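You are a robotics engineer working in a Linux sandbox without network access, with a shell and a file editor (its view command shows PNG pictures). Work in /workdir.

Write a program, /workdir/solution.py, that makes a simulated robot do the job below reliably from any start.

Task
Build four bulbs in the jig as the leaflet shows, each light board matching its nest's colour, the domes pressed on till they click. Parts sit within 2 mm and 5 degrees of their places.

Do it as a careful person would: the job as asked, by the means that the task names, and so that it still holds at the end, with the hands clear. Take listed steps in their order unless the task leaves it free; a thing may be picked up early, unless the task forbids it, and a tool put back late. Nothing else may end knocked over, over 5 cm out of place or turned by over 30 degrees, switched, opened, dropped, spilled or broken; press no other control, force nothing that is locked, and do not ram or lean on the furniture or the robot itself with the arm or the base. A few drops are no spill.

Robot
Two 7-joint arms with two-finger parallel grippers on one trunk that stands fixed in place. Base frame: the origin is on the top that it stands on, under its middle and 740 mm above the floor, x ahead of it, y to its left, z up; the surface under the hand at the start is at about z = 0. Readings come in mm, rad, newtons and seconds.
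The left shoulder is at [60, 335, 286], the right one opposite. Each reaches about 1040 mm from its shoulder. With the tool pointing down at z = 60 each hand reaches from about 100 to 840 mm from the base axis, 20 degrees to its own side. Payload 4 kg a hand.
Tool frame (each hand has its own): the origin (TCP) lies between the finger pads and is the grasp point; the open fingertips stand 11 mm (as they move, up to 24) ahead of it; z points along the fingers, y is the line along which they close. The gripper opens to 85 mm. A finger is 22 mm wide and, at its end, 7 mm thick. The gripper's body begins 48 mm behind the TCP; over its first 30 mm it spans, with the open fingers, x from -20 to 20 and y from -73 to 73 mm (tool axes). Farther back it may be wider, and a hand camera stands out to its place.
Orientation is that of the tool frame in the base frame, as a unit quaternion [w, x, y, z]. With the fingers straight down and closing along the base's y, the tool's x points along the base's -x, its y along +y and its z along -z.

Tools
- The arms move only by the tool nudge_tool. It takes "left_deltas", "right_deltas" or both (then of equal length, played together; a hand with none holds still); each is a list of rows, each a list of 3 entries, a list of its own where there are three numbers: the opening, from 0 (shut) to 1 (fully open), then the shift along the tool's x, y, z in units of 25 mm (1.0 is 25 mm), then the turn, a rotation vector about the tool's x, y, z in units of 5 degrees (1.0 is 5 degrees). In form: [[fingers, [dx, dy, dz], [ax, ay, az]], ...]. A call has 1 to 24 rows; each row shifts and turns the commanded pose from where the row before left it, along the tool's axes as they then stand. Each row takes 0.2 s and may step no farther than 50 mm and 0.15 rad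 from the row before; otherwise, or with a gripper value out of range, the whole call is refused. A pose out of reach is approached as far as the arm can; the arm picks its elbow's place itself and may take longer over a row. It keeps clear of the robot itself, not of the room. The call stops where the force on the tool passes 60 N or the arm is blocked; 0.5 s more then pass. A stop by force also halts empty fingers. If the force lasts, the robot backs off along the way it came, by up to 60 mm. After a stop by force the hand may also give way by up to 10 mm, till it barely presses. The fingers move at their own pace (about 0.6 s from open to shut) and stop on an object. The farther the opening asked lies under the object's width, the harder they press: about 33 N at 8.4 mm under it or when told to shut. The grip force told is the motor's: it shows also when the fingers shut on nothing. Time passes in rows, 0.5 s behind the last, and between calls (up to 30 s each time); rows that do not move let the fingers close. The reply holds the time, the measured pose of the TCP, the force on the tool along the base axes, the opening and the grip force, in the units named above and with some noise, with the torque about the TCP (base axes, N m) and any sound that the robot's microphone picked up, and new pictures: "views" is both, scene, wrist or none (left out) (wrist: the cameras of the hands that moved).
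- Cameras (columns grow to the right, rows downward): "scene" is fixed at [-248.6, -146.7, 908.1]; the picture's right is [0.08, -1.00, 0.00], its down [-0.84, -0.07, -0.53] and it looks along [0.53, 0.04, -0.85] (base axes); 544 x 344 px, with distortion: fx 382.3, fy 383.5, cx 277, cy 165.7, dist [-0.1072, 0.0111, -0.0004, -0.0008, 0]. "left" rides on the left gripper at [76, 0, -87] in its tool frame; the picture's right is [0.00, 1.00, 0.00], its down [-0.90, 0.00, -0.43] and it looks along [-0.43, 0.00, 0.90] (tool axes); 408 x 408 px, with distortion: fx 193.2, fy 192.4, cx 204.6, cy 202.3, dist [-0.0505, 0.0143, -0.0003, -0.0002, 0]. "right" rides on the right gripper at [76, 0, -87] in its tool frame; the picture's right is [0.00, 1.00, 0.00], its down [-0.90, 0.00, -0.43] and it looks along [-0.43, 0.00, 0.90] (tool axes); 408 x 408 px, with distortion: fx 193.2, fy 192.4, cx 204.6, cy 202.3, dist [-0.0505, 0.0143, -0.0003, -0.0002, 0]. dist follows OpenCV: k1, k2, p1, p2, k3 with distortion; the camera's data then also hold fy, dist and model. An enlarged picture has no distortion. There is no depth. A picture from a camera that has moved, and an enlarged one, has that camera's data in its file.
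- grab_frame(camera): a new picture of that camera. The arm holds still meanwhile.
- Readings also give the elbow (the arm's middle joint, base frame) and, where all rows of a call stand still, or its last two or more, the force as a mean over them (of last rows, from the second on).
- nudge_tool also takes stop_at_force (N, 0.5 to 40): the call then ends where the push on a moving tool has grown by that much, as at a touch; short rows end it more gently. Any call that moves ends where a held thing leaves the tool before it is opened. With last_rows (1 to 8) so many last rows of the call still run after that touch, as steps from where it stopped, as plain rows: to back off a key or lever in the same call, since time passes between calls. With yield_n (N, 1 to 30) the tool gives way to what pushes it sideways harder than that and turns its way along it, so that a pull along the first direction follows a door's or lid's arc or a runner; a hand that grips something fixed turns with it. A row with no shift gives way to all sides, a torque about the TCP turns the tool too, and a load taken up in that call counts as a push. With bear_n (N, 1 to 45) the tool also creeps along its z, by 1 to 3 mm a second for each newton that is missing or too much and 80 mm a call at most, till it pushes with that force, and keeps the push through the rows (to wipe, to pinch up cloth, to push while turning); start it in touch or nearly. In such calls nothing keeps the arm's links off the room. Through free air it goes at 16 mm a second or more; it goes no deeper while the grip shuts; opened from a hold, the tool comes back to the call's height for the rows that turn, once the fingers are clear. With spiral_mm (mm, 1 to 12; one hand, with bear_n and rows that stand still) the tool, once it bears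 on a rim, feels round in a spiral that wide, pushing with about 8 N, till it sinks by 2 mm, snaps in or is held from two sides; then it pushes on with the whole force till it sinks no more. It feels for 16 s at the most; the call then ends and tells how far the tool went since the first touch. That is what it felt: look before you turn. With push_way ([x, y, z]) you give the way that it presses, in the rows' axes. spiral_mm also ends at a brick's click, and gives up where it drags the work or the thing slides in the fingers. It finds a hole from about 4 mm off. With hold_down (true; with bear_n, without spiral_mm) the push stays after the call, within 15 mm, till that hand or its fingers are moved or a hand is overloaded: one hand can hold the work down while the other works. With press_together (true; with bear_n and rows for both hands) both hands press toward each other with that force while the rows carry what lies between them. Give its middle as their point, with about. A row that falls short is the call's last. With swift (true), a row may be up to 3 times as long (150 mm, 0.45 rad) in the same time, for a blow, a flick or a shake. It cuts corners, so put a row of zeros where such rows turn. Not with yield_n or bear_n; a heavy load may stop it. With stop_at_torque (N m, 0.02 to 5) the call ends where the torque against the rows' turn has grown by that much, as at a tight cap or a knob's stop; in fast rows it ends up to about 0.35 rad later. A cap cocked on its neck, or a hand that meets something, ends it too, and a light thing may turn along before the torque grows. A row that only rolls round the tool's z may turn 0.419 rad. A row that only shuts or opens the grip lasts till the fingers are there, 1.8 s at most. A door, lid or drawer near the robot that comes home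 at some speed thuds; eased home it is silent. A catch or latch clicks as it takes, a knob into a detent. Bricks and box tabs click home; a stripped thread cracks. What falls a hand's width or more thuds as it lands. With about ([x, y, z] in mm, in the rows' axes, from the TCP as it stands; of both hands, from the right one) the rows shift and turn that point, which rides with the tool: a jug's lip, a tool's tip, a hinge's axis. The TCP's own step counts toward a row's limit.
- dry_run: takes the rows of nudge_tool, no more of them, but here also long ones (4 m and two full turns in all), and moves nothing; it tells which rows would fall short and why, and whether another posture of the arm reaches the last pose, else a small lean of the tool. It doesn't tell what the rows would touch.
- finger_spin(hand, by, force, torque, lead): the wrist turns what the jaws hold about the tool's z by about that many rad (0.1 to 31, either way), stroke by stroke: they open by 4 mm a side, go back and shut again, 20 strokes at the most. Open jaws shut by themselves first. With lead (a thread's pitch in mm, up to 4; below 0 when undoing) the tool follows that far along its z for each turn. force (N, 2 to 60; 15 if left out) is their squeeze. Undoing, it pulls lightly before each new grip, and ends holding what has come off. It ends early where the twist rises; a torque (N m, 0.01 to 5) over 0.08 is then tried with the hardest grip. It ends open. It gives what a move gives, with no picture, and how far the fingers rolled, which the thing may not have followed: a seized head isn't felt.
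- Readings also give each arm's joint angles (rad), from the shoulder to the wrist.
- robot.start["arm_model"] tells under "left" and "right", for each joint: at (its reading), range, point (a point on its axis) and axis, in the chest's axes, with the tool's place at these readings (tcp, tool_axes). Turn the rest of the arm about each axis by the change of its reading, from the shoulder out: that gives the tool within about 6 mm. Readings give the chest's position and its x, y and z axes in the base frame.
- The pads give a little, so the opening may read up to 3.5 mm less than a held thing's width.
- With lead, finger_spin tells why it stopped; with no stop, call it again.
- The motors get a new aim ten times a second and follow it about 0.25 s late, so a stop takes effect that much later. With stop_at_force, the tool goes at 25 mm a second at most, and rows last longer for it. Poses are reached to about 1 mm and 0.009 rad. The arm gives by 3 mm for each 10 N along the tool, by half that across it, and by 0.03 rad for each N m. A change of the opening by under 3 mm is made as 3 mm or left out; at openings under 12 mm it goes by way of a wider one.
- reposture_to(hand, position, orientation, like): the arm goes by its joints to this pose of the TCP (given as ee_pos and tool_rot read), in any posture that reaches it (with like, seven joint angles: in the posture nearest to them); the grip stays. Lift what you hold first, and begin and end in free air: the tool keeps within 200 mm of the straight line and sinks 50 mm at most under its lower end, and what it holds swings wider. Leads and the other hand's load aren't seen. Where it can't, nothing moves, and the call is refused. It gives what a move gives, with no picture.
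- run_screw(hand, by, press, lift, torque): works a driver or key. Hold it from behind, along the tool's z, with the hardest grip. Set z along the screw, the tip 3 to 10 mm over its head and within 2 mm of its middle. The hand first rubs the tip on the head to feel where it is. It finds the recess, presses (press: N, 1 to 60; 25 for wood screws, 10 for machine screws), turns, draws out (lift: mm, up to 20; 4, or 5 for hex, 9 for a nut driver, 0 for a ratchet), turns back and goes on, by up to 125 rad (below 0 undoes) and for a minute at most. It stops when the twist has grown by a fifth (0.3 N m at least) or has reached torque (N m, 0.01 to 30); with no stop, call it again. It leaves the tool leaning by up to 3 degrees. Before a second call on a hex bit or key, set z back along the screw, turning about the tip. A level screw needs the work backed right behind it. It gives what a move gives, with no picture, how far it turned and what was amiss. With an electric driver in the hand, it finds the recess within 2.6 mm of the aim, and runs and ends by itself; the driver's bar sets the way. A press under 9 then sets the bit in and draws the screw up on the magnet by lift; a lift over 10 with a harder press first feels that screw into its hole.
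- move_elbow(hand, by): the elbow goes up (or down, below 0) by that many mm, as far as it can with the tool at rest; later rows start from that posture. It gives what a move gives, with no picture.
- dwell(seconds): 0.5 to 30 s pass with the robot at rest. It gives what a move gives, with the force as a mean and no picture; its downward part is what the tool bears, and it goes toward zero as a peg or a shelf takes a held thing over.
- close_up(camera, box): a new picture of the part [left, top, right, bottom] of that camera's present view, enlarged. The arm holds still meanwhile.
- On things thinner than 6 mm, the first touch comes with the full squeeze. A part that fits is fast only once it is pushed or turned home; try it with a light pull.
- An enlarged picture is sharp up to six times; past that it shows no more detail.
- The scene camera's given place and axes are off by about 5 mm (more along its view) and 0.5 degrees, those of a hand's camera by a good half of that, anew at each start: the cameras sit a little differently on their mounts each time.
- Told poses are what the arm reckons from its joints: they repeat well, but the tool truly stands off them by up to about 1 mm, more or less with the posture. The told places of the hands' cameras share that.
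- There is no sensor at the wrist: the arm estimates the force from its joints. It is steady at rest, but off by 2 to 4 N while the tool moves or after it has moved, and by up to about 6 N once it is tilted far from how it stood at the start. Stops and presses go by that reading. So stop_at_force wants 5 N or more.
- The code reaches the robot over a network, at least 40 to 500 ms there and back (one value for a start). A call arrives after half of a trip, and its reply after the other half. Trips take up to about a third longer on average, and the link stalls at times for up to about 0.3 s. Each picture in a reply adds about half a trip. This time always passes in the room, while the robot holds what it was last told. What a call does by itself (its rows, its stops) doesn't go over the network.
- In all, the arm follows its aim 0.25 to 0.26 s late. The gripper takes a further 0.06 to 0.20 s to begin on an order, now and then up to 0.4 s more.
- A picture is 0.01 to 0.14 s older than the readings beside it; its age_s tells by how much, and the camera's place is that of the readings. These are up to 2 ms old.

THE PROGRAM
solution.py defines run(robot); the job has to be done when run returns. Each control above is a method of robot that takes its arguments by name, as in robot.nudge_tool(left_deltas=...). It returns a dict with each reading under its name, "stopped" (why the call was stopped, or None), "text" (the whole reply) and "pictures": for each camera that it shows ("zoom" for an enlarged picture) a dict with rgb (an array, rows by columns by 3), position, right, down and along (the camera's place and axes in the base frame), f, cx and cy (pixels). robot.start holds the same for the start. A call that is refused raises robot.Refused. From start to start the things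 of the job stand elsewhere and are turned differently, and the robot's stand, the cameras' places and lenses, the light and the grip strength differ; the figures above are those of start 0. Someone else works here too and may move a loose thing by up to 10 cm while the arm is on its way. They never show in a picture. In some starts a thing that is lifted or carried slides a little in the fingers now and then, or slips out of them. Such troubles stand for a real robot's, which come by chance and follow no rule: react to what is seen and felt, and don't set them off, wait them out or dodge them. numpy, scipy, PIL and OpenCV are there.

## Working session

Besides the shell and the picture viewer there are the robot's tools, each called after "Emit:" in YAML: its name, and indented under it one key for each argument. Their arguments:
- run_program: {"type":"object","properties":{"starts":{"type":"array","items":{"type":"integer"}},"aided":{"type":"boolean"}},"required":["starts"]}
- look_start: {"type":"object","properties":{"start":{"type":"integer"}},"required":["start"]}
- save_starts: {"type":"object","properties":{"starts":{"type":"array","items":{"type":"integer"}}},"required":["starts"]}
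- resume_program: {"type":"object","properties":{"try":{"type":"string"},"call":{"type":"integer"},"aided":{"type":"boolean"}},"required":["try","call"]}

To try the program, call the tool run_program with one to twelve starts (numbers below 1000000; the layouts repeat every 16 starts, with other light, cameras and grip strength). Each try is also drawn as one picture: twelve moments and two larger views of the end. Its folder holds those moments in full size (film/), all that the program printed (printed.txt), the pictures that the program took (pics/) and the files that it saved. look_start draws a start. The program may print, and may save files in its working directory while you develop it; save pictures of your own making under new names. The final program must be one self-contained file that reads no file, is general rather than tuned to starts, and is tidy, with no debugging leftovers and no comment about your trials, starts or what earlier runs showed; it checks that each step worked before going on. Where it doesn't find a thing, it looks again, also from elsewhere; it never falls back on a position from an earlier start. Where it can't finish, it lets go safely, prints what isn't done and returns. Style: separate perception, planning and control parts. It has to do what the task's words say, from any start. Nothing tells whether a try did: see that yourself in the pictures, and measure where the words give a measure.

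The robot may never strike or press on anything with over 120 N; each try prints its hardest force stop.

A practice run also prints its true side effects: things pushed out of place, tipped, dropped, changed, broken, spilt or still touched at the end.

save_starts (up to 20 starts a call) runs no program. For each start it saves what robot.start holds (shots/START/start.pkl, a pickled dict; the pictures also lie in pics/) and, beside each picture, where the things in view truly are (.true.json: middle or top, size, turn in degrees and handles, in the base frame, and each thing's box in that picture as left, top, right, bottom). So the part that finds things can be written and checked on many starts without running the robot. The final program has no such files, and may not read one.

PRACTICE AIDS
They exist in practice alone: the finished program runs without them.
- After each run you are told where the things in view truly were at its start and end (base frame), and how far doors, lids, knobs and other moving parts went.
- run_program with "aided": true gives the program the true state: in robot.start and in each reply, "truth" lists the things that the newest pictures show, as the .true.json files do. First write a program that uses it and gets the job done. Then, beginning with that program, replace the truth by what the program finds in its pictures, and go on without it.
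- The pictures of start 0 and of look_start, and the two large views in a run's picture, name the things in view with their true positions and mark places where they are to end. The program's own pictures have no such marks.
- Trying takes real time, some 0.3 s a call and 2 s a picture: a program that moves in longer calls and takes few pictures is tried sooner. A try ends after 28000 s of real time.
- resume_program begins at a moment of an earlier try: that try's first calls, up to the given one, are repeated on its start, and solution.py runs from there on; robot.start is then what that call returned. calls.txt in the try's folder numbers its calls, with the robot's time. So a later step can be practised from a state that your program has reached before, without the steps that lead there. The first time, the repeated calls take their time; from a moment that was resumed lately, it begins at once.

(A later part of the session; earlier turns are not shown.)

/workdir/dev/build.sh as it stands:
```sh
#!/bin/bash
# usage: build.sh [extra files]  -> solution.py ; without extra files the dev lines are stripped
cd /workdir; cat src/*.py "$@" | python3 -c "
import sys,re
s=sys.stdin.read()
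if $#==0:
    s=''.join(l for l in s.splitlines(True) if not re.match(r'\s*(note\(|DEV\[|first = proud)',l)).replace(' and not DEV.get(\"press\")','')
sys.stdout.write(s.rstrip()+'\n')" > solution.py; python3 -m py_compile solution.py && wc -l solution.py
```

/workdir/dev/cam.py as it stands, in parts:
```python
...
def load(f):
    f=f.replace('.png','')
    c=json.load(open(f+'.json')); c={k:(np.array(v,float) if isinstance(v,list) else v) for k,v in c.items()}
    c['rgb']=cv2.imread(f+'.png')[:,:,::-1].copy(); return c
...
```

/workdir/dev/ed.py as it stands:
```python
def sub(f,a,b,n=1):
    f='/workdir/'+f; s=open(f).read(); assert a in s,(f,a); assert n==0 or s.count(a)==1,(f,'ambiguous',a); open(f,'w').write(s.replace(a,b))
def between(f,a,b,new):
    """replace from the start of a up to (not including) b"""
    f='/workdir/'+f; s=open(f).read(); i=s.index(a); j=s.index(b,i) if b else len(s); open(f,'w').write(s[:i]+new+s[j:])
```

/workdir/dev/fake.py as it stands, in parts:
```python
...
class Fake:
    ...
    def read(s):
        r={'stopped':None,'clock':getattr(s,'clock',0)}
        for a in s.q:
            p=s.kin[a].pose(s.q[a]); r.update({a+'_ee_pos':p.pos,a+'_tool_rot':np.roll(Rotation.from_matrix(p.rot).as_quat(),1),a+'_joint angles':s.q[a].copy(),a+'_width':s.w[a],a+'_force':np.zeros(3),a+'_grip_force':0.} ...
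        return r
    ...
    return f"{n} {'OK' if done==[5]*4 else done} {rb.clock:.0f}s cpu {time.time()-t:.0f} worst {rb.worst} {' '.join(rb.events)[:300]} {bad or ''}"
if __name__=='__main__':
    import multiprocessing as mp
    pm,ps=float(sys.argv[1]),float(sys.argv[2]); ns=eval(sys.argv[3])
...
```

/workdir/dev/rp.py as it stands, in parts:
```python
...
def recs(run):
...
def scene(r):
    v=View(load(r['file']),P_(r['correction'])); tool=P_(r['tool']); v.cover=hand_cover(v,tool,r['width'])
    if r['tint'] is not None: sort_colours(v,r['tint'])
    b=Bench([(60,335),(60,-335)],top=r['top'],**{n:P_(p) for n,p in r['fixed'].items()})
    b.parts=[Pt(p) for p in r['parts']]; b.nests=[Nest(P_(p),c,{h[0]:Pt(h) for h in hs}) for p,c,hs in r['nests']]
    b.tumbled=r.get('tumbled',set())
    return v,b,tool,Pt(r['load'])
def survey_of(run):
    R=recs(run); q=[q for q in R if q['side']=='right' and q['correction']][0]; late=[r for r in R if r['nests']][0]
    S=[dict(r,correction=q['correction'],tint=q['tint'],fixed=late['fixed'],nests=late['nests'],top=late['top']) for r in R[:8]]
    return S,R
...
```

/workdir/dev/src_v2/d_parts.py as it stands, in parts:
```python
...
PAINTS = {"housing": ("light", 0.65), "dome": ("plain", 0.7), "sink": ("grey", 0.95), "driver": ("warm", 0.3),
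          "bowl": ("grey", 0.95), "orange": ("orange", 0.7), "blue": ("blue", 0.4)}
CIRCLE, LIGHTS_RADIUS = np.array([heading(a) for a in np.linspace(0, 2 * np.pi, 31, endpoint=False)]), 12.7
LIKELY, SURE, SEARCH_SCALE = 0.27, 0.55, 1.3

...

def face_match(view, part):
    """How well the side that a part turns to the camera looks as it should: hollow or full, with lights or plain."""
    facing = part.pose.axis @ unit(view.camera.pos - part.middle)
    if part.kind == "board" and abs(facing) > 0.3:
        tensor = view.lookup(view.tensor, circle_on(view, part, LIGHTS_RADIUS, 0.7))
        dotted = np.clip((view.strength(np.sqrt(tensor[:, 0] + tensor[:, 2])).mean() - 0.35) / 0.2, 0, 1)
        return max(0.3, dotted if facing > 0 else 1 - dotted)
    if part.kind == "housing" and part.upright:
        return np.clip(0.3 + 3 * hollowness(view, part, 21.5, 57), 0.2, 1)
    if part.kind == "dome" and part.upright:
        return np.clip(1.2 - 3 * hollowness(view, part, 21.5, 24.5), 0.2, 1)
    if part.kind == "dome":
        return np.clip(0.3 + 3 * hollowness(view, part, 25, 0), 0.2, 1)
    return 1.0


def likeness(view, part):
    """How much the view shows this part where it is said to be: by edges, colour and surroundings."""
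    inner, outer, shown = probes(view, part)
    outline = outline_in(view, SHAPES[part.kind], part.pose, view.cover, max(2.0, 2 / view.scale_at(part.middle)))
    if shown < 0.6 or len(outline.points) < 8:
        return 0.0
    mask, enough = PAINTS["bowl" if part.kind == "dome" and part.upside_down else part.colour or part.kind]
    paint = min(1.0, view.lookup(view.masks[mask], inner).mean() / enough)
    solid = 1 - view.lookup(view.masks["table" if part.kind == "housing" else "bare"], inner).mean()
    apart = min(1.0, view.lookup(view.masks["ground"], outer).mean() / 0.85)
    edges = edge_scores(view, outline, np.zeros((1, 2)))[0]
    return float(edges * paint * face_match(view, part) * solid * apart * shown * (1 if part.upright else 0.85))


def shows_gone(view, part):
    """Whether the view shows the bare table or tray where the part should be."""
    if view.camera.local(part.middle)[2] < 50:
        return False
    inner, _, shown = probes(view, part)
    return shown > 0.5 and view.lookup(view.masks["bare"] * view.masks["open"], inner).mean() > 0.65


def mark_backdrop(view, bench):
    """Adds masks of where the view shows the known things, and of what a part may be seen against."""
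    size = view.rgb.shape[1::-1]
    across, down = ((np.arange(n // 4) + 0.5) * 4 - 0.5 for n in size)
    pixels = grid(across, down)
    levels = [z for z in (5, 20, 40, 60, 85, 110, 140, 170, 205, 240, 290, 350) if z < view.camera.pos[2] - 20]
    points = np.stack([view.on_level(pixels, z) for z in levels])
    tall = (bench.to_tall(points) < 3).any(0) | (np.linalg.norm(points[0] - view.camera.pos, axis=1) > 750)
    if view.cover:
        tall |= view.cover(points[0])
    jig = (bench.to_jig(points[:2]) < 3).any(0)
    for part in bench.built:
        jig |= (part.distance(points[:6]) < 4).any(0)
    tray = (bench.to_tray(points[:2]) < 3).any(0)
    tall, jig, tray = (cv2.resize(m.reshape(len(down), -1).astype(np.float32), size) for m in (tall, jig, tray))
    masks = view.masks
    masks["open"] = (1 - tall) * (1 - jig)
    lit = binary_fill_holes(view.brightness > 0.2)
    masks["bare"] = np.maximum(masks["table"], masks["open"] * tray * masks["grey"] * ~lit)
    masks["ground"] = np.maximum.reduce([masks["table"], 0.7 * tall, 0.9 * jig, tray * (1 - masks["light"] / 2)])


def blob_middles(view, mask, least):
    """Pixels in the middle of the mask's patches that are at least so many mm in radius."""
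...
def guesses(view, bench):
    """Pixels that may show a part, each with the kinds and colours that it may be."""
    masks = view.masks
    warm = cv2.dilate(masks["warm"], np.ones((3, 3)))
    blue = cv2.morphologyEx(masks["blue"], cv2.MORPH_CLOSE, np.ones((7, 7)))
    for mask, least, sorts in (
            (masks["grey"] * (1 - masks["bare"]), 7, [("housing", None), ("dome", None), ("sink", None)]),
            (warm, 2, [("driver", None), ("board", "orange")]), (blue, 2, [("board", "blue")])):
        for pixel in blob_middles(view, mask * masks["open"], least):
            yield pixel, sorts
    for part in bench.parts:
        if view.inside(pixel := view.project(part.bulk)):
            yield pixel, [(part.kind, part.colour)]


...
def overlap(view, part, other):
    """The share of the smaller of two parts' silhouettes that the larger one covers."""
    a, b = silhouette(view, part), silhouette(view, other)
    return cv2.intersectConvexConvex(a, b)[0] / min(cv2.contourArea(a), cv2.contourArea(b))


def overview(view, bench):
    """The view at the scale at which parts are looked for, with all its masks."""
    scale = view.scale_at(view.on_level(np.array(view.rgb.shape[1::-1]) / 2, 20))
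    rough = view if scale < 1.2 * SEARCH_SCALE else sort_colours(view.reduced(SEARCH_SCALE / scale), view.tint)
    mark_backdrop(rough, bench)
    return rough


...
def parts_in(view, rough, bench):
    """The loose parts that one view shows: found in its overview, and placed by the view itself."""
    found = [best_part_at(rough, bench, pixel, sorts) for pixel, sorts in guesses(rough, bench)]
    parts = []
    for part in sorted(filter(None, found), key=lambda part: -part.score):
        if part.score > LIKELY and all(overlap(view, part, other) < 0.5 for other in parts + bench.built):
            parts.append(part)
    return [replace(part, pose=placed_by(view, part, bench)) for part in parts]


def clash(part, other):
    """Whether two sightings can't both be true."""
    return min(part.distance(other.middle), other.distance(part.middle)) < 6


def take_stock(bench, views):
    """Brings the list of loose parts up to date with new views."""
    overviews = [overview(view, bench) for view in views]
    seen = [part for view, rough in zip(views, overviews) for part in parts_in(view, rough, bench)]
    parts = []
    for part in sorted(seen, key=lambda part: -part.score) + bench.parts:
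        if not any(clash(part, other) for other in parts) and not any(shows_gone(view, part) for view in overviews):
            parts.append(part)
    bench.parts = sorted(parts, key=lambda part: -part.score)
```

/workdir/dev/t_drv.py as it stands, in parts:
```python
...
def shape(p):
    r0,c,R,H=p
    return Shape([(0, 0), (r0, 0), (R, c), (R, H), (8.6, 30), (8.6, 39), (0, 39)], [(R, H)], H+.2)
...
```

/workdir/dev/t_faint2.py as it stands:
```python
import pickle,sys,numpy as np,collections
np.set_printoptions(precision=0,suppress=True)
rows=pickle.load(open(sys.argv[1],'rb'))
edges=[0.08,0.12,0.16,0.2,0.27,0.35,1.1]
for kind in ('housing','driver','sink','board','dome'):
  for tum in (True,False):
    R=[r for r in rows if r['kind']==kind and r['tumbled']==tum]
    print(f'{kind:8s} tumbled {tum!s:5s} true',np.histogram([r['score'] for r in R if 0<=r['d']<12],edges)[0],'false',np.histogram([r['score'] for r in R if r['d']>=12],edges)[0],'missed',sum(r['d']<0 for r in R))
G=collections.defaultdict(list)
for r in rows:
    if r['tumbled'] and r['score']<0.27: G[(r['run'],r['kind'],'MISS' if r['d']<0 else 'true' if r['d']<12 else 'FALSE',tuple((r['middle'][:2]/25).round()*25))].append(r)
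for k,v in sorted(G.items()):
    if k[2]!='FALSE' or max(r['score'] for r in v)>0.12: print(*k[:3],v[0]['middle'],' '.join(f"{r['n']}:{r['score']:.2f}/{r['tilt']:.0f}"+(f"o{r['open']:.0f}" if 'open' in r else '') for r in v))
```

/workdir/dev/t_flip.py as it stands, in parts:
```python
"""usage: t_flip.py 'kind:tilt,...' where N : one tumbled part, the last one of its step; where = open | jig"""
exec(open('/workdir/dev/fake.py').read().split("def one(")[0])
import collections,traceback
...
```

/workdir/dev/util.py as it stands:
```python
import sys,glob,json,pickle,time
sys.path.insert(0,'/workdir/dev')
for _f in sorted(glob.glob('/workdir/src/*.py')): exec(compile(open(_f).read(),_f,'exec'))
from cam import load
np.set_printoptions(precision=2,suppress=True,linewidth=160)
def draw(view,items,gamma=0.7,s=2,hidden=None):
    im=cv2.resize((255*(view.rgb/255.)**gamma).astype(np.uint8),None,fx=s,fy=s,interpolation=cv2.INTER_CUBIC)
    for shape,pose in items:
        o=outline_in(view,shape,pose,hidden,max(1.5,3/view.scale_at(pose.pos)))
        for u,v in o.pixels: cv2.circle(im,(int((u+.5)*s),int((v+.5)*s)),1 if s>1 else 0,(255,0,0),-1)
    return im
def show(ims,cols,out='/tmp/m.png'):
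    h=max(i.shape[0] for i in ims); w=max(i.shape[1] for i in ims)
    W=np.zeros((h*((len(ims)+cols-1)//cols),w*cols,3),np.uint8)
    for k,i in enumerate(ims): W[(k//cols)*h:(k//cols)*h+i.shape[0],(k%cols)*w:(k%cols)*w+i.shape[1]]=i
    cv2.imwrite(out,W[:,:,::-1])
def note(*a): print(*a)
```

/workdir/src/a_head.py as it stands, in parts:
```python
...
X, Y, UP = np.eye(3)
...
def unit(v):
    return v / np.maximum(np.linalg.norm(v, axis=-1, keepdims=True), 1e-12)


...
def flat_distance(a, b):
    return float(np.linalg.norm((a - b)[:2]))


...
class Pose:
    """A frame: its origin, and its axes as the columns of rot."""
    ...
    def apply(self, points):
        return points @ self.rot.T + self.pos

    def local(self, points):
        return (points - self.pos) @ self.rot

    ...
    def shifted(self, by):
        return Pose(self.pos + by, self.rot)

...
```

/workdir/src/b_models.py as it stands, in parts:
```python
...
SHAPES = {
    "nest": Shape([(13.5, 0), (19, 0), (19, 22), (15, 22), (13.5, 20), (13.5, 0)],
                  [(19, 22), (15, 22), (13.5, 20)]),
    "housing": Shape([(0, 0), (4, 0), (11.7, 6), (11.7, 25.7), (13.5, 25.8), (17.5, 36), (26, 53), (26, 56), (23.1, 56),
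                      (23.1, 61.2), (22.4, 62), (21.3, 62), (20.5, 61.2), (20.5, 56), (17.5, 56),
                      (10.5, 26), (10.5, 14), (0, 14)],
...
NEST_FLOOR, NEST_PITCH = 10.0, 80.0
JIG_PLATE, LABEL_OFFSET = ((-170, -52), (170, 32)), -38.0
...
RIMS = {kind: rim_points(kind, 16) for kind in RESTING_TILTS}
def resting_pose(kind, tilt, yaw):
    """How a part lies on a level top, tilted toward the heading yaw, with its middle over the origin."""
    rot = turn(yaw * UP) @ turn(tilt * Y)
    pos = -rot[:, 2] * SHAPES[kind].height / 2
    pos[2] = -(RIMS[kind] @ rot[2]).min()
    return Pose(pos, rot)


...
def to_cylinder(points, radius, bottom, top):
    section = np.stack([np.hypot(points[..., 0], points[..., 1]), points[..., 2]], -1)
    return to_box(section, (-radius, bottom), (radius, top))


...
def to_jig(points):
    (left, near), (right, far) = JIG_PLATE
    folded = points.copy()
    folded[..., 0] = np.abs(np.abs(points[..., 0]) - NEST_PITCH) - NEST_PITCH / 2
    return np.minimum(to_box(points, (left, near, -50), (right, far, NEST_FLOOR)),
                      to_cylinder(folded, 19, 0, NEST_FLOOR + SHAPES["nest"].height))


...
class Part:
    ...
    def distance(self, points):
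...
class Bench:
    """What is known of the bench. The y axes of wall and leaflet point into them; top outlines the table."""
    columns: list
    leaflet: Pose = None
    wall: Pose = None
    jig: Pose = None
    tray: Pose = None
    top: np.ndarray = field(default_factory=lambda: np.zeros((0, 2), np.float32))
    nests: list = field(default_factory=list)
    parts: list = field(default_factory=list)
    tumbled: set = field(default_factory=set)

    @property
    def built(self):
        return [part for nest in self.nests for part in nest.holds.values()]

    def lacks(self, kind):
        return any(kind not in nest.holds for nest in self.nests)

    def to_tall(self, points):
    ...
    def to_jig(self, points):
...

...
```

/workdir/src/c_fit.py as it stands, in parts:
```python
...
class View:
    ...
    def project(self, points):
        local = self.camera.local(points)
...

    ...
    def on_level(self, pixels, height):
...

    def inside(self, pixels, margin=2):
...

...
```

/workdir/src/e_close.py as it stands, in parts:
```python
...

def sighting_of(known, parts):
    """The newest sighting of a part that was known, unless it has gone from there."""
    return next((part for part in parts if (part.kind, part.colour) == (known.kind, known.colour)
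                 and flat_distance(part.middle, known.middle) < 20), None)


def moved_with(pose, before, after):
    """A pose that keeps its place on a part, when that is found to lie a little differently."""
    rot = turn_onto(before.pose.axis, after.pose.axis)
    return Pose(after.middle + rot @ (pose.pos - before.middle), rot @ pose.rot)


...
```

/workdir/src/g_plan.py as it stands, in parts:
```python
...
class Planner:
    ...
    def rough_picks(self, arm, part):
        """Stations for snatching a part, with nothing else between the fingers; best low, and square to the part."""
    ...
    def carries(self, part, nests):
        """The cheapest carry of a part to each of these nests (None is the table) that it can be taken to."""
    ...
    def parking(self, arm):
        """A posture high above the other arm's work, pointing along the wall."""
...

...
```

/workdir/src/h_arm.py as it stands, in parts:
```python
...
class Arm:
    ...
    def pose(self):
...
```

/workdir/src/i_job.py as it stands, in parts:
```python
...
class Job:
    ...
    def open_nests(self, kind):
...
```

```bash
cd /workdir && cp -r src /tmp/src_033 && python3 - <<'E'
exec(open('dev/ed.py').read())
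sub('src/d_parts.py','LIKELY, SURE, SEARCH_SCALE = 0.27, 0.55, 1.3','FAINT, LIKELY, SURE, SEARCH_SCALE = 0.17, 0.27, 0.55, 1.3')
sub('src/d_parts.py','''def face_match(view, part):
    """How well the side that a part turns to the camera looks as it should: hollow or full, with lights or plain."""
    facing = part.pose.axis @ unit(view.camera.pos - part.middle)
    if part.kind == "board" and abs(facing) > 0.3:
''','''def facing(view, part):
    """How squarely a part turns its top (1) or its base (-1) to the camera."""
    return part.pose.axis @ unit(view.camera.pos - part.middle)


def paint_of(view, part):
    """The mask that shows a part, and how much of the part it should cover; a hollow may lie in shade."""
    if part.kind == "dome" and part.upside_down or part.kind == "housing" and part.lying and facing(view, part) > 0.5:
        return PAINTS["hollow"]
    return PAINTS[part.colour or part.kind]


def face_match(view, part):
    """How well the side that a part turns to the camera looks as it should: hollow or full, with lights or plain."""
    if part.kind == "board" and abs(facing(view, part)) > 0.3:
''')
sub('src/d_parts.py','dotted if facing > 0 else','dotted if facing(view, part) > 0 else')
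sub('src/d_parts.py','"bowl": ("grey", 0.95)','"hollow": ("grey", 0.95)')
sub('src/d_parts.py','''PAINTS["bowl" if part.kind == "dome" and part.upside_down else part.colour or part.kind]''','paint_of(view, part)')
between('src/d_parts.py','    jig = (bench.to_jig(points[:2]) < 3).any(0)','    lit = binary_fill_holes','''    built = np.any([(part.distance(points[:6]) < 4).any(0) for part in bench.built] + [tall & False], 0)
    jig, tray = ((distance(points[:2]) < 3).any(0) for distance in (bench.to_jig, bench.to_tray))
    labels = jig & (np.abs(bench.jig.local(view.on_level(pixels, NEST_FLOOR))[:, 1] - LABEL_OFFSET) < 15)
    tall, jig, tray, taken = (cv2.resize(m.reshape(len(down), -1).astype(np.float32), size)
                              for m in (tall, jig | built, tray, tall | built | labels))
    masks = view.masks
    masks["open"], masks["free"] = (1 - tall) * (1 - jig), 1 - taken
''')
between('src/d_parts.py','    warm = cv2.dilate(masks["warm"]','    for part in bench.parts:\n        if view.inside','''    grey = masks["grey"] * (1 - masks["bare"]) * masks["open"]
    warm = cv2.dilate(masks["warm"], np.ones((3, 3))) * masks["free"]
    blue = cv2.morphologyEx(masks["blue"], cv2.MORPH_CLOSE, np.ones((7, 7))) * masks["free"]
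    for mask, least, sorts in ((grey, 7, [("housing", None), ("dome", None), ("sink", None)]),
                               (warm, 2, [("driver", None), ("board", "orange")]), (blue, 2, [("board", "blue")])):
        for pixel in blob_middles(view, mask, least):
            yield pixel, sorts
''')
sub('src/d_parts.py','''        if part.score > LIKELY and all(overlap(view, part, other) < 0.5 for other in parts + bench.built):
''','''        least = FAINT if part.kind in bench.tumbled else LIKELY
        if part.score > least and all(overlap(view, part, other) < 0.5 for other in parts + bench.built):
''')
sub('src/d_parts.py','''def take_stock(bench, views):
    """Brings the list of loose parts up to date with new views."""
    overviews = [overview(view, bench) for view in views]
    seen = [part for view, rough in zip(views, overviews) for part in parts_in(view, rough, bench)]
    parts = []
    for part in sorted(seen, key=lambda part: -part.score) + bench.parts:
        if not any(clash(part, other) for other in parts) and not any(shows_gone(view, part) for view in overviews):
            parts.append(part)
''','''def sighting_of(known, parts, within=20):
    """The first of these sightings that is of the same sort as a known part, and near it."""
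    return next((part for part in parts if (part.kind, part.colour) == (known.kind, known.colour)
                 and flat_distance(part.middle, known.middle) < within), None)


def take_stock(bench, views):
    """Brings the list of loose parts up to date with new views; a faint sighting counts once it is repeated."""
    overviews = [overview(view, bench) for view in views]
    seen = [part for view, rough in zip(views, overviews) for part in parts_in(view, rough, bench)]
    glimpses = [part for part in seen if part.score < LIKELY and not sighting_of(part, bench.glimpses + bench.parts, 8)]
    bench.glimpses += glimpses
    parts = []
    for part in sorted(seen, key=lambda part: -part.score) + bench.parts:
        refuted = any(clash(part, other) for other in parts) or any(shows_gone(view, part) for view in overviews)
        if not refuted and part not in glimpses:
            parts.append(part)
''')
between('src/e_close.py','def sighting_of(known, parts):','def moved_with','')
sub('src/b_models.py','''    parts: list = field(default_factory=list)
    tumbled''','''    parts: list = field(default_factory=list)
    glimpses: list = field(default_factory=list)
    tumbled''')
E
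grep -n "facing" src/*.py | head -20; OMP_NUM_THREADS=1 python3 dev/v_lane.py "[('033_132',(243,-19),'housing')]"; cat dev/t_stock.py
```

```text
src/b_models.py:40:                facing = [normal[k, 0] * away * np.cos(phi) > level[k] for k in between]
src/b_models.py:41:                phi = phi[facing[0] != facing[1]]
src/d_parts.py:38:def facing(view, part):
src/d_parts.py:45:    if part.kind == "dome" and part.upside_down or part.kind == "housing" and part.lying and facing(view, part) > 0.5:
src/d_parts.py:52:    if part.kind == "board" and abs(facing(view, part)) > 0.3:
src/d_parts.py:55:        return max(0.3, dotted if facing(view, part) > 0 else 1 - dotted)
src/i_job.py:55:        self.facings = itertools.cycle(np.radians([135, 0, 225, 90, 315, 180, 45, 270]))
src/i_job.py:124:            return [replace(station, cost=station.cost + 0.3 * station.tool.rot[:, 0] @ facing)
src/i_job.py:127:        facing = heading(next(self.facings))
033_132 24 best 0.35 tilt 63 off 2 edges 0.41 paint 0.48 ground 0.95 open 0.99 seed 5 built []
033_132 25 best 0.45 tilt 74 off 1 edges 0.60 paint 0.77 ground 0.99 open 1.00 seed 12 built []
033_132 26 best 0.36 tilt 74 off 7 edges 0.44 paint 0.47 ground 0.96 open 0.97 seed 2 built []
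033_132 27 best 0.36 tilt 63 off 1 edges 0.45 paint 0.76 ground 0.99 open 1.00 seed 2 built []
033_132 28 best 0.41 tilt 63 off 1 edges 0.48 paint 0.23 ground 0.97 open 0.90 seed 11 built []
033_132 29 best 0.33 tilt 63 off 2 edges 0.41 paint 0.85 ground 0.90 open 1.00 seed 7 built []
exec(open('/workdir/dev/rp.py').read())
import collections
for run in sys.argv[1:] or all_runs('020_*')+all_runs('018_*')+all_runs('017_*'):
    try: S,R=survey_of(run)
    except Exception as e: continue
    V=[scene(r)[0] for r in S]; b=scene(S[0])[1]; b.parts=[]; t=time.time(); take_stock(b,V); t=time.time()-t
    T={(x['name'],*x['centre']):x for r in R[:12] for x in r.get('truth') or [] if x['name'] in NAMES}.values()
    out=[]
    for p in b.parts:
        m=[x for x in T if NAMES[x['name']]==(p.kind,p.colour) and flat_distance(p.middle,np.array(x['centre']))<8 and abs(np.degrees(p.tilt)-x['tilt'])<12]
        if (not m and p.kind!='dome' and T) or p.score<0.36: out.append(f"{'' if m else '?'}{p.kind}{np.degrees(p.tilt):.0f}{p.middle[:2].round().astype(int)}{p.score:.2f}")
    c=collections.Counter(p.kind for p in b.parts)
    print(run,f'{t:.0f}s',[c[k] for k in STEPS],out,flush=True)
```

```bash
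cd /workdir && time OMP_NUM_THREADS=1 timeout 575 python3 dev/t_stock.py $(for s in 126 128 129 130 131 132 133 134 135 136 137 138; do echo 033_$s; done; for s in 120 121 122 123 124 125 127; do echo 029_$s; done)
```

```text
033_126 26s [4, 4, 4, 4, 4] []
033_128 27s [4, 4, 4, 4, 4] []
033_129 31s [4, 4, 4, 4, 4] []
033_130 29s [4, 4, 4, 4, 4] []
033_131 28s [4, 4, 4, 4, 4] []
033_132 28s [4, 4, 4, 4, 4] []
033_133 19s [4, 4, 4, 4, 4] []
033_134 29s [4, 4, 4, 4, 4] []
033_135 20s [4, 4, 4, 4, 4] []
033_136 33s [4, 4, 4, 4, 4] []
033_137 25s [4, 4, 4, 4, 4] ['?housing74[393 -46]0.36']
033_138 25s [4, 4, 5, 4, 4] []
029_120 31s [4, 4, 4, 4, 4] []
029_121 22s [4, 4, 4, 4, 4] []
029_122 32s [4, 4, 5, 4, 4] []
029_123 23s [4, 4, 4, 4, 4] ['?housing63[-19 146]0.28']
029_124 26s [4, 4, 4, 4, 4] []
029_125 28s [4, 4, 4, 4, 4] []
029_127 18s [4, 4, 4, 4, 4] []
real	8m25.074s
user	8m16.796s
sys	0m1.887s
```

```bash
cd /workdir && grep -h "   sink" runs/033_start138/log.txt runs/029_start122/log.txt; python3 - <<'E'
import os; os.environ['OMP_NUM_THREADS']='1'
exec(open('/workdir/dev/rp.py').read())
ims=[]
for run in ['033_138','029_122','029_123']:
    S,R=survey_of(run); V=[scene(r)[0] for r in S]; b=scene(S[0])[1]; b.parts=[]; take_stock(b,V)
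    sel=[p for p in b.parts if p.kind==('sink' if run!='029_123' else 'housing')]
    print(run,[(p.middle,round(p.score,2)) for p in sel])
    for p in sel[-2:]:
        for v in V:
            if v.inside(v.project(p.middle),20):
                im=draw(v,[(SHAPES[p.kind],p.pose)],s=2,hidden=v.cover); c=np.clip((v.project(p.middle)*2).astype(int),110,im.shape[0]-110)
                ims.append(im[c[1]-110:c[1]+110,c[0]-110:c[0]+110].copy()); cv2.putText(ims[-1],f"{run} {p.score:.2f}",(3,14),0,.45,(255,255,0),1)
show(ims[:18],6)
E
```

```text
   sink  [ 352.6 -224.8    6.9] 0 0.60 
   sink  [ 403.4 -276.3    6.8] 0 0.55 
   sink  [ 140.  -151.3    6.8] 0 0.54 
   sink  [ 314.7 -365.3    6.8] 0 0.51 
   sink  [179.   47.7  12.8] 0 0.45
   sink  [ 352.5 -223.3    6.8] 0 0.54 
   sink  [ 138.9 -150.3    6.8] 0 0.51 
   sink  [ 404.  -270.7    6.8] 0 0.51 
   sink  [ 314.3 -363.1    6.8] 0 0.47 
   sink  [177.9  49.4  12.8] 0 0.39
033_138 [(array([ 352.63, -224.77,    6.85]), 0.6), (array([ 403.37, -276.27,    6.85]), 0.55), (array([ 140.01, -151.33,    6.85]), 0.54), (array([ 314.73, -365.27,    6.85]), 0.51), (array([179.01,  47.73,  12.85]), 0.45)]
029_122 [(array([ 352.52, -223.28,    6.85]), 0.54), (array([ 138.89, -150.26,    6.85]), 0.51), (array([ 403.99, -270.7 ,    6.85]), 0.51), (array([ 314.34, -363.09,    6.85]), 0.47), (array([177.94,  49.38,  12.85]), 0.39)]
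029_123 [(array([ 175.22, -342.29,   31.  ]), 0.58), (array([252.84,  26.19,  31.  ]), 0.57), (array([285.62, 199.52,  31.  ]), 0.51), (array([-18.89, 146.26,  21.77]), 0.28)]
```

View /tmp/m.png

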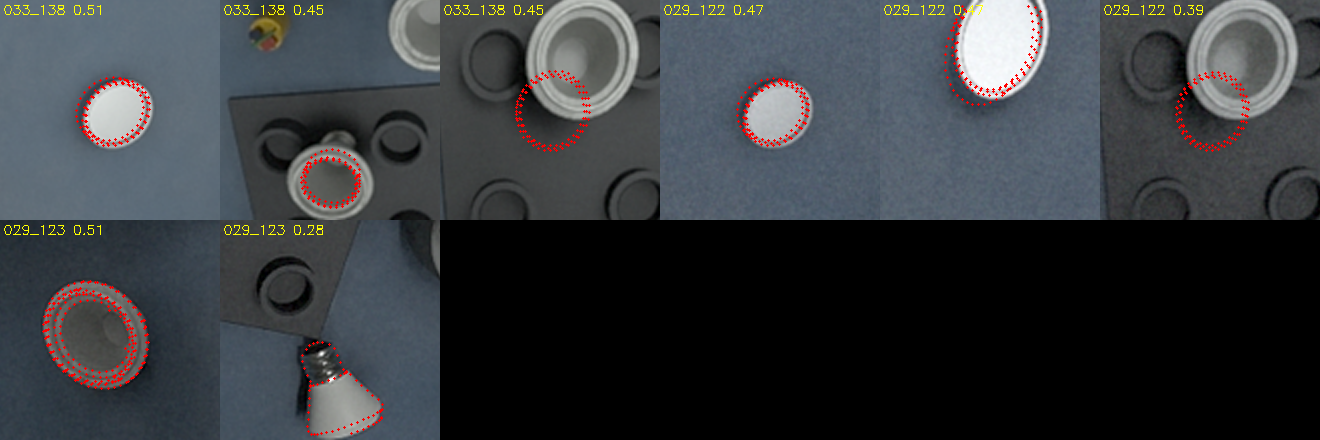

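```bash
cd /workdir && (OMP_NUM_THREADS=1 python3 dev/t_faint.py 027_96,027_97,027_98,027_99,027_100,027_101 /tmp/f1.pkl; python3 dev/t_faint2.py /tmp/f1.pkl | grep -v "driver FALSE \[ *-")
```

```text
housing  tumbled True  true [ 0  2  2  6 21 90] false [7 8 3 2 3 0] missed 8
housing  tumbled False true [0 0 0 0 0 0] false [0 0 0 0 0 0] missed 0
driver   tumbled True  true [ 0  0  0  0  1 29] false [ 5 10  5  4  2  3] missed 4
driver   tumbled False true [ 0  0  0  0  5 89] false [2 2 0 0 1 1] missed 0
sink     tumbled True  true [0 0 0 0 0 0] false [0 0 0 0 0 0] missed 0
sink     tumbled False true [ 0  3  2  9 11 75] false [2 7 2 2 2 0] missed 0
board    tumbled True  true [ 0  0  0  0  0 14] false [2 0 1 0 0 0] missed 0
board    tumbled False true [ 0  0  0  0  1 52] false [0 0 0 0 1 2] missed 0
dome     tumbled True  true [0 0 0 0 0 0] false [0 0 0 0 0 5] missed 0
dome     tumbled False true [0 0 0 0 0 9] false [ 0  0  1  0  2 36] missed 0
027_100 driver FALSE [ 604. -332.   10.] 53:0.18/90
027_100 housing FALSE [212.  45.  25.] 26:0.16/74
027_100 housing FALSE [228.  40.  28.] 36:0.13/63
027_100 housing FALSE [233.  70.  25.] 16:0.13/74
027_100 housing FALSE [263. 101.  37.] 16:0.24/180
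027_100 housing MISS [243. -19.  21.] 28:0.00/67o1
027_100 housing true [ 241. -171.   22.] 17:0.18/63
027_100 housing true [ 449. -113.   19.] 27:0.15/74
027_100 housing true [ 456. -112.   19.] 39:0.27/74 41:0.26/74 44:0.26/74
027_101 driver FALSE [ 574. -227.   10.] 44:0.20/90 80:0.13/90
027_101 driver MISS [ 354. -105.   20.] 34:0.00/90o0 37:0.00/90o0 80:0.00/90o0 81:0.00/90o0
027_101 housing FALSE [219.  56.  28.] 18:0.15/63
027_101 housing FALSE [238.  90.  25.] 18:0.15/74
027_101 housing FALSE [ 458. -106.   31.] 16:0.17/180
027_97 housing FALSE [168. 128.  25.] 24:0.13/74
027_97 housing FALSE [457.  93.  22.] 16:0.18/63
027_97 housing MISS [386. -60.  23.] 37:0.00/59o1 38:0.00/59o1 41:0.00/59o1 44:0.00/59o1 45:0.00/59o1 68:0.00/59o1
027_97 housing true [387. -57.  19.] 16:0.23/74
027_97 housing true [371.  71.  22.] 16:0.15/63
027_97 housing true [388. -58.  22.] 67:0.25/63
027_98 driver FALSE [ 385. -351.   10.] 52:0.24/90
027_98 housing FALSE [169.  81.  25.] 19:0.24/74
027_98 housing FALSE [222. 112.  28.] 19:0.15/63
027_98 housing FALSE [243.  75.  25.] 29:0.16/74 31:0.13/74
027_98 housing true [396.   9.  19.] 27:0.24/74 35:0.18/74
027_99 board FALSE [ 655. -198.    9.] 34:0.16/133
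027_99 housing MISS [467. -59.  19.] 30:0.00/74o1
```

```bash
cd /workdir && python3 - <<'E'
import pickle,numpy as np
np.set_printoptions(precision=0,suppress=True)
for f in ('/tmp/f0.pkl','/tmp/f1.pkl'):
    print(f)
    for r in pickle.load(open(f,'rb')):
        if r['d']>=12 and r['score']>0.27 and r['kind']!='dome': print(' ',r['run'],r['n'],r['kind'],r['colour'],r['middle'],f"{r['tilt']:.0f} {r['score']:.2f} d {r['d']:.0f}")
E
python3 - <<'E'
import os; os.environ['OMP_NUM_THREADS']='1'
exec(open('/workdir/dev/rp.py').read())
rows=[r for r in pickle.load(open('/tmp/f1.pkl','rb')) if r['d']>=12 and r['score']>0.27 and r['kind']!='dome']
ims=[]; RR={}
for q in rows:
    R=RR.setdefault(q['run'],recs(q['run'])); r=[x for x in R if x['n']==q['n']][0]; v=scene(r)[0]
    im=draw(v,[(SHAPES[q['kind']],Pose(*q['pose']))],s=2,hidden=v.cover); c=np.clip((v.project(q['middle'])*2).astype(int),110,im.shape[0]-110)
    ims.append(im[c[1]-110:c[1]+110,c[0]-110:c[0]+110].copy()); cv2.putText(ims[-1],f"{q['run']}:{q['n']} {q['kind']} {q['score']:.2f}",(3,14),0,.42,(255,255,0),1)
show(ims[:18],6)
E
```

```text
/tmp/f0.pkl
  027_97 37 sink None [381. -67.   7.] 0 0.29 d 135
  027_97 41 housing None [378. -76.  19.] 74 0.33 d 18
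  027_97 44 sink None [377. -67.   7.] 0 0.31 d 134
  027_97 45 housing None [380. -75.  19.] 74 0.27 d 17
  027_100 58 housing None [ 394. -447.   19.] 74 0.28 d 241
  027_101 33 driver None [ 524. -313.   10.] 90 0.29 d 164
  027_101 54 driver None [-180.  193.   10.] 90 0.29 d 563
  027_101 63 driver None [-233. -139.   10.] 90 0.38 d 563
/tmp/f1.pkl
  027_97 37 sink None [381. -67.   7.] 0 0.29 d 135
  027_97 41 housing None [378. -76.  19.] 74 0.33 d 18
  027_97 44 sink None [377. -67.   7.] 0 0.31 d 134
  027_97 45 housing None [380. -75.  19.] 74 0.27 d 17
  027_99 18 driver None [ 331. -132.   29.] 0 0.29 d 19
  027_100 23 driver None [ 367. -155.   29.] 0 0.45 d 50
  027_100 57 board blue [ 456. -248.   16.] 0 0.39 d 260
  027_100 57 board blue [ 472. -265.   16.] 0 0.37 d 238
  027_100 57 board blue [ 416. -209.   16.] 0 0.32 d 314
  027_100 58 housing None [ 394. -447.   19.] 74 0.28 d 241
  027_101 33 driver None [ 524. -313.   10.] 90 0.29 d 164
  027_101 49 driver None [279. -77.  30.] 0 0.39 d 51
  027_101 54 driver None [-180.  193.   10.] 90 0.29 d 563
  027_101 63 driver None [-233. -139.   10.] 90 0.38 d 563
  027_101 81 driver None [ 349. -123.   20.] 90 0.39 d 19
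```

View /tmp/m.png

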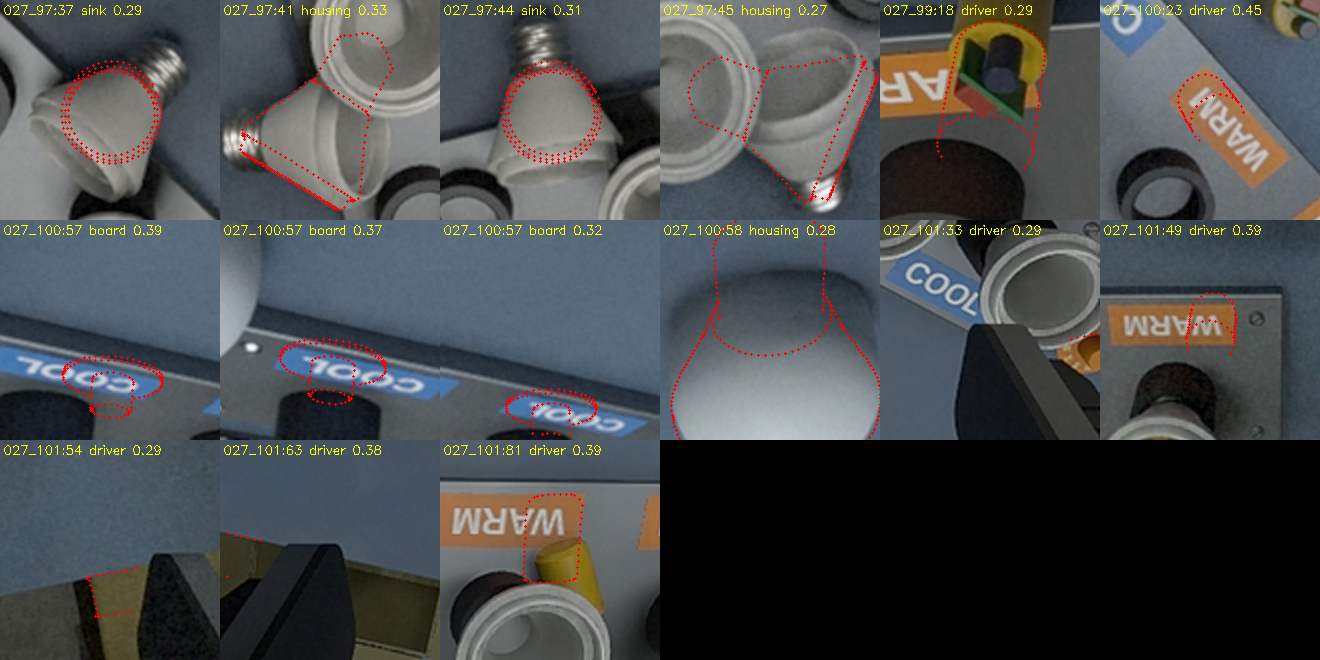

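```bash
cd /workdir && cat dev/resume.py; sed -n 1,60p dev/fake.py
```

```text
"""usage: resume.py RUN PIC 'python lines run before the steps' -> solution.py that goes on from the state recorded at that picture"""
import sys,pickle,base64,subprocess
run,n=sys.argv[1],int(sys.argv[2]); R=[]
with open(f'/workdir/runs/{run.split("_")[0]}_start{run.split("_")[1]}/views.pkl','rb') as f:
    while True:
        try: R.append(pickle.load(f))
        except EOFError: break
r=dict([x for x in R if x['n']==n][0],truth=None)
r['arms']={s:[(x['correction'],x['tint']) for x in R if x['side']==s and x['correction'] and x['tint'] is not None][-1:] for s in('left','right')}
if not r['arms']['left']: r['arms']['left']=[([x['correction'] for x in R if x['side']=='left'][-1],r['tint'])]
body='\n'.join('    '+l for l in sys.argv[3].split('\n'))
open('/tmp/z_resume.py','w').write(f'''

def run(robot):
    import base64
    r = _pickle.loads(base64.b64decode({base64.b64encode(pickle.dumps(r))!r}))
    robot.start["pictures"] = {{s: robot.grab_frame(camera=s)["pictures"][s] for s in ("left", "right")}}
    job = DEV["job"] = Job(robot)
    b = job.bench
    P_ = lambda p: p and Pose(*p)
    Pt = lambda p: p and Part(p[0], P_(p[1]), p[2], p[3])
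    for k, p in r["fixed"].items():
        setattr(b, k, P_(p))
    b.top, b.parts, b.tumbled = r["top"], [Pt(p) for p in r["parts"]], set(r["tumbled"])
    b.nests = [Nest(P_(p), c, {{h[0]: Pt(h) for h in hs}}) for p, c, hs in r["nests"]]
    right, left = job.arms
    for arm in job.arms:
        c, arm.tint = r["arms"][arm.side][0]
        arm.correction, arm.rest, arm.opening = P_(c), job.planner.parking(arm), min(arm.width, 85)
{body}
    note("end", [len(nest.holds) for nest in job.bench.nests])
    print("\\n".join(l[:110] for l in open("log.txt").read().splitlines() if " pic " not in l)[-2200:], [n.unchecked is not None for n in b.nests])
''')
print(subprocess.run(['/workdir/dev/build.sh','dev/z_dev.py','/tmp/z_resume.py'],capture_output=True,text=True))
"""Kinematic stand-in for the robot, with perception replaced by the truth: tests planning and the job's logic."""
exec(open('/workdir/dev/util.py').read())
import copy,os
B=pickle.load(open('/tmp/bench.pkl','rb')); PP={k:o for k,o,t in pickle.load(open('/tmp/parts.pkl','rb'))}; TOP=pickle.load(open('/tmp/top.pkl','rb'))
KEY={k%16:k for k in B}; DEV={}; LOG=[]
def note(*a): LOG.append(' '.join(str(x) for x in a))
ALLT=RESTING_TILTS
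class Fake:
    class Refused(Exception): pass
    def __init__(s,n,p_move=0.,p_slip=0.,odd=None):
        s.rng=np.random.default_rng(n); k=KEY[n%16]; s.p_move,s.p_slip=p_move,p_slip
        real=os.path.exists(f'/workdir/shots/{n}/start.pkl'); st=pickle.load(open(f'/workdir/shots/{n if real else n%16}/start.pkl','rb')); s.kin={}; s.q={}; s.aim={}; s.w={'left':85.,'right':85.}; s.held={'left':None,'right':None}
        s.mount={}
        for a in('left','right'):
            kin=s.kin[a]=Kinematics(st['arm_model'][a],np.array(st['chest position'])); q=np.array([st[a+'_joint angles']]); p=kin.pose(q[0])
            s.mount[a]=p.inverse()@camera_frame(st['pictures'][a])
            sh=s.rng.uniform(-1,1,3)*[70,60,0]; sh[2]=s.rng.uniform(255,355)-p.pos[2]
            if (p.pos+sh)@[.707,.707,0]>430: sh[:2]=0
            if real: sh*=0
            q,ok=kin.follow(q,p.pos[None],p.pos[None]+sh,p.rot[None]); s.q[a]=q[0]; s.aim[a]=kin.pose(q[0])
            st['pictures'][a]=dict(st['pictures'][a],**s.cam(a))
        b=s.b=Bench([s.kin[a].points[0][:2] for a in('right','left')],**{m:Pose(*v) for m,v in B[k].items()}); b.top=TOP[k]
        parts=[Part(kind,Pose(pos,rot),col,sc) for _,kind,col,pos,rot,sc in PP[k]]
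        b.parts=[p for kind in HOLDS for p in [q for q in parts if q.kind==kind and not (q.kind=='driver' and q.lying) and not(k==30 and q.kind=='housing' and q.lying and q.middle[0]<50 and q.middle[1]<-180)][:4]]
        s.nests=nest_row(*b.jig.pos[:2],np.arctan2(b.jig.rot[1,0],b.jig.rot[0,0])); b.nests=[Nest(p,c) for p,c in zip(s.nests,['orange']*2+['blue']*2)]
        s.clock=0; s.worst=(99,''); s.events=[]; s.start={**st,**s.read()}
    def cam(s,a):
        c=s.kin[a].pose(s.q[a])@s.mount[a]; return dict(position=c.pos,right=c.rot[:,0],down=c.rot[:,1],along=c.rot[:,2])
    def read(s):
        r={'stopped':None,'clock':getattr(s,'clock',0)}
        for a in s.q:
            p=s.kin[a].pose(s.q[a]); r.update({a+'_ee_pos':p.pos,a+'_tool_rot':np.roll(Rotation.from_matrix(p.rot).as_quat(),1),a+'_joint angles':s.q[a].copy(),a+'_width':s.w[a],a+'_force':np.zeros(3),a+'_grip_force':0.})
        return r
    def check(s,a,qs,what):
        o='left' if a=='right' else 'right'
        room=Room(s.b,s.kin[a],s.kin[o].spheres(s.q[o]),s.w[a],floor=0.,load=s.held[a])
        pos,rot=s.kin[a].forward(qs)[:2]
        g={'links':room.for_links(qs).min()*50,'hand':room.gap(place_spheres(HAND_SPHERES,pos,rot),0.).min()}
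        if what=='swing': g['fingers']=room.gap(place_spheres(room.fingers,pos,rot),0.).min()
        m=min(g,key=g.get)
        if g[m]<s.worst[0]: s.worst=(round(float(g[m])),f'{a} {m} {what} t{s.clock:.0f}')
    def scatter(s,part,near,lo,hi,tilt):
        for _ in range(500):
            xy=near*[1,1,0]+s.rng.uniform(lo,hi)*heading(s.rng.uniform(0,7)); p=Part(part.kind,resting_pose(part.kind,np.radians(tilt),s.rng.uniform(0,7)).shifted(xy),part.colour,.6)
            pts=part_spheres(p)[:,:3]
            if min([s.b.to_tall(pts).min(),s.b.to_jig(pts).min(),s.b.to_tray(pts).min()]+[o.distance(pts).min() for o in s.b.parts+s.b.built])>3 and xy@[.707,.707,0]>-230 and xy@[.707,-.707,0]<820: return p
    def nudge_tool(s,left_deltas=None,right_deltas=None,**o):
        a='left' if left_deltas else 'right'; qs=[]; heard=None
        for f,d,r in left_deltas or right_deltas:
            assert np.linalg.norm(d)<=2 and np.linalg.norm(r)*np.radians(5)<=.15
            s.aim[a]=t=s.aim[a]@Pose(np.array(d)*25,turn(np.radians(r)*5)); q=s.q[a][None]
            for _ in range(3): q,m=s.kin[a].step(q,t.pos[None],t.rot[None])
            s.q[a]=q[0]; qs.append(q[0]); s.clock+=.2; w=f*85; tool=s.kin[a].pose(q[0])
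            o_='left' if a=='right' else 'right'
            if s.held[a] and w>s.held[a].hold.width and s.held[o_]: s.held[a]=None; s.events.append('over')
            if not s.held[a] and w<s.w[a] and s.held[o_]:
                p=s.held[o_].carried_by(s.kin[o_].pose(s.q[o_]))
                if np.linalg.norm(p.middle-tool.pos)<50 and w<hold_for(p,tool).width: s.held[a]=as_load(p,tool)
            if s.held[a] and w>s.held[a].hold.width:
                p=s.held[a].carried_by(tool); s.held[a]=None
```

```bash
cd /workdir && cat > dev/t_plate.py <<'E'
import io,contextlib
src=open('/workdir/dev/fake.py').read(); exec(src[:src.index("\nif __name__")] if "\nif __name__" in src else src[:src.index("\nfor n in")])
exec(open('/workdir/dev/rp.py').read().split('\n',1)[1])
R=recs('027_101'); r=[x for x in R if x['n']==36][0]; v,b,tool,_=scene(r)
f=Fake(101); job=Job(f); job.bench.__dict__.update(b.__dict__)
for arm in job.arms: arm.rest=job.planner.parking(arm)
take_stock(job.bench,[v]); print([(p.kind,p.middle,np.degrees(p.tilt).round(),round(p.score,2)) for p in job.bench.parts if p.kind=='driver'])
p=min(job.bench.parts,key=lambda p:flat_distance(p.middle,np.array([354,-105,0])))
print('local',b.jig.local(p.middle),[len(n.holds) for n in b.nests])
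print('carries',[(c.arm.side,round(c.cost,1)) for c in job.planner.carries(p,job.open_nests('driver')+[None])])
print('rough',[min([round(s.cost,1) for s in job.planner.rough_picks(a,p)],default=None) for a in job.arms])
rng=np.random.default_rng(0); job.bench.parts.remove(p)
for kind,tilt in (('driver',90),('board',0),('board',133)):
  out=[]
  while len(out)<10:
    loc=np.array([rng.uniform(-165,165),rng.uniform(-48,28),0]); q=Part(kind,resting_pose(kind,np.radians(tilt),rng.uniform(0,7)).shifted(b.jig.apply(loc)+10*UP),'blue' if kind=='board' else None)
    pts=q.pose.apply(RIMS[kind])
    if min(to_cylinder(pts-n.pose.pos,19,0,22).min() for n in b.nests)<0 or min(o.distance(pts).min() for o in b.built)<0 or min(flat_distance(q.middle,n.pose.pos) for n in b.nests)<28: continue
    c=job.planner.carries(q,[None]); s=[s.cost for a in job.arms for s in job.planner.rough_picks(a,q)]
    out.append(f"({loc[0]:.0f},{loc[1]:.0f}) {'C' if c else '-'}{'R' if s else '-'}")
  print(kind,tilt,*out,flush=True)
E
tail -25 dev/fake.py | cut -c1-160; OMP_NUM_THREADS=1 timeout 500 python3 dev/t_plate.py
```

```text
def visible(v,p):
    return v.camera.local(p.middle)[2]>50 and v.inside(v.project(p.middle),10) and (DEV['rb'].b.to_tall(np.linspace(v.camera.pos,p.middle,40))>0).all() and not 
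def overview(v,b): return v
def parts_in(v,r,b): return [copy.copy(p) for p in DEV['rb'].b.parts if visible(v,p)]
def shows_gone(v,p): return visible(v,p) and not any(flat_distance(p.middle,o.middle)<15 for o in DEV['rb'].b.parts)
def fit_held(v,p,t,*a): return p.pose
def fit_seat(v,n,h): return n.pose
def shows_seated(v,p): return True
exec(open('/workdir/dev/fake_more.py').read())
def one(args):
    n,pm,ps=args; LOG.clear(); rb=DEV['rb']=Fake(n,pm,ps); t=time.time()
    import io,contextlib,traceback
    with contextlib.redirect_stdout(io.StringIO()):
        try: run(rb)
        except Exception: LOG.append('SETBACK CRASH '+traceback.format_exc()[-700:])
    open(f'/tmp/fake_{n}.log','w').write('\n'.join(LOG))
    done=[len(x.holds) for x in rb.b.nests]
    import collections
    bad=dict(collections.Counter(l[:700 if 'CRASH' in l else 60] for l in LOG if l.startswith(('SETBACK','NO CARRY')) and "isn't in the" not in l and 'no way to
    return f"{n} {'OK' if done==[5]*4 else done} {rb.clock:.0f}s cpu {time.time()-t:.0f} worst {rb.worst} {' '.join(rb.events)[:300]} {bad or ''}"
if __name__=='__main__':
    import multiprocessing as mp
    pm,ps=float(sys.argv[1]),float(sys.argv[2]); ns=eval(sys.argv[3])
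    with mp.Pool(2) as Q:
        for r in Q.imap(one,[(n,pm,ps) for n in ns]): print(r,flush=True)Traceback (most recent call last):
  File "/workdir/dev/t_plate.py", line 7, in <module>
    take_stock(job.bench,[v]); print([(p.kind,p.middle,np.degrees(p.tilt).round(),round(p.score,2)) for p in job.bench.parts if p.kind=='driver'])
    ~~~~~~~~~~^^^^^^^^^^^^^^^
  File "/workdir/src/d_parts.py", line 216, in take_stock
    seen = [part for view, rough in zip(views, overviews) for part in parts_in(view, rough, bench)]
                                                                      ~~~~~~~~^^^^^^^^^^^^^^^^^^^^
  File "<string>", line 108, in parts_in
KeyError: 'rb'
```

```bash
cd /workdir && python3 - <<'E'
s=open('dev/t_plate.py').read().split('\n')
s[1]="src=open('/workdir/dev/fake.py').read(); exec(src[:src.index('\\ndef ',src.index('class Fake'))]); [exec(compile(open(f).read(),f,'exec')) for f in sorted(glob.glob('/workdir/src/[de]_*.py'))]"
open('dev/t_plate.py','w').write('\n'.join(s))
E
OMP_NUM_THREADS=1 timeout 500 python3 dev/t_plate.py
```

```text
[('driver', array([347.71,  -3.78,   9.8 ]), np.float64(90.0), 0.65), ('driver', array([ 387.35, -220.37,   19.5 ]), np.float64(0.0), 0.6), ('driver', array([ 353.23, -103.99,   19.8 ]), np.float64(90.0), 0.45), ('driver', array([ 524.18, -312.71,    9.8 ]), np.float64(90.0), 0.29)]
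local [-65.77 -12.27  19.8 ] [2, 1, 1, 1]
carries [('right', np.float64(16.4))]
rough [None, None]
driver 90 (-160,14) -- (118,-45) CR (159,4) CR (-5,20) -- (-86,19) -- (27,-25) -- (-1,-8) -- (143,-39) CR (-156,7) -- (-143,16) --
board 0 (151,-20) CR (-162,-20) CR (146,-38) CR (-4,26) -- (-63,-27) -- (163,-24) CR (151,22) CR (26,-33) -R (8,-41) CR (24,-48) CR
board 133 (158,-3) CR (75,-41) -R (88,22) -- (-141,-43) CR (-6,14) -- (163,11) -R (81,17) -- (156,-10) CR (67,-26) -- (23,-41) -R
```

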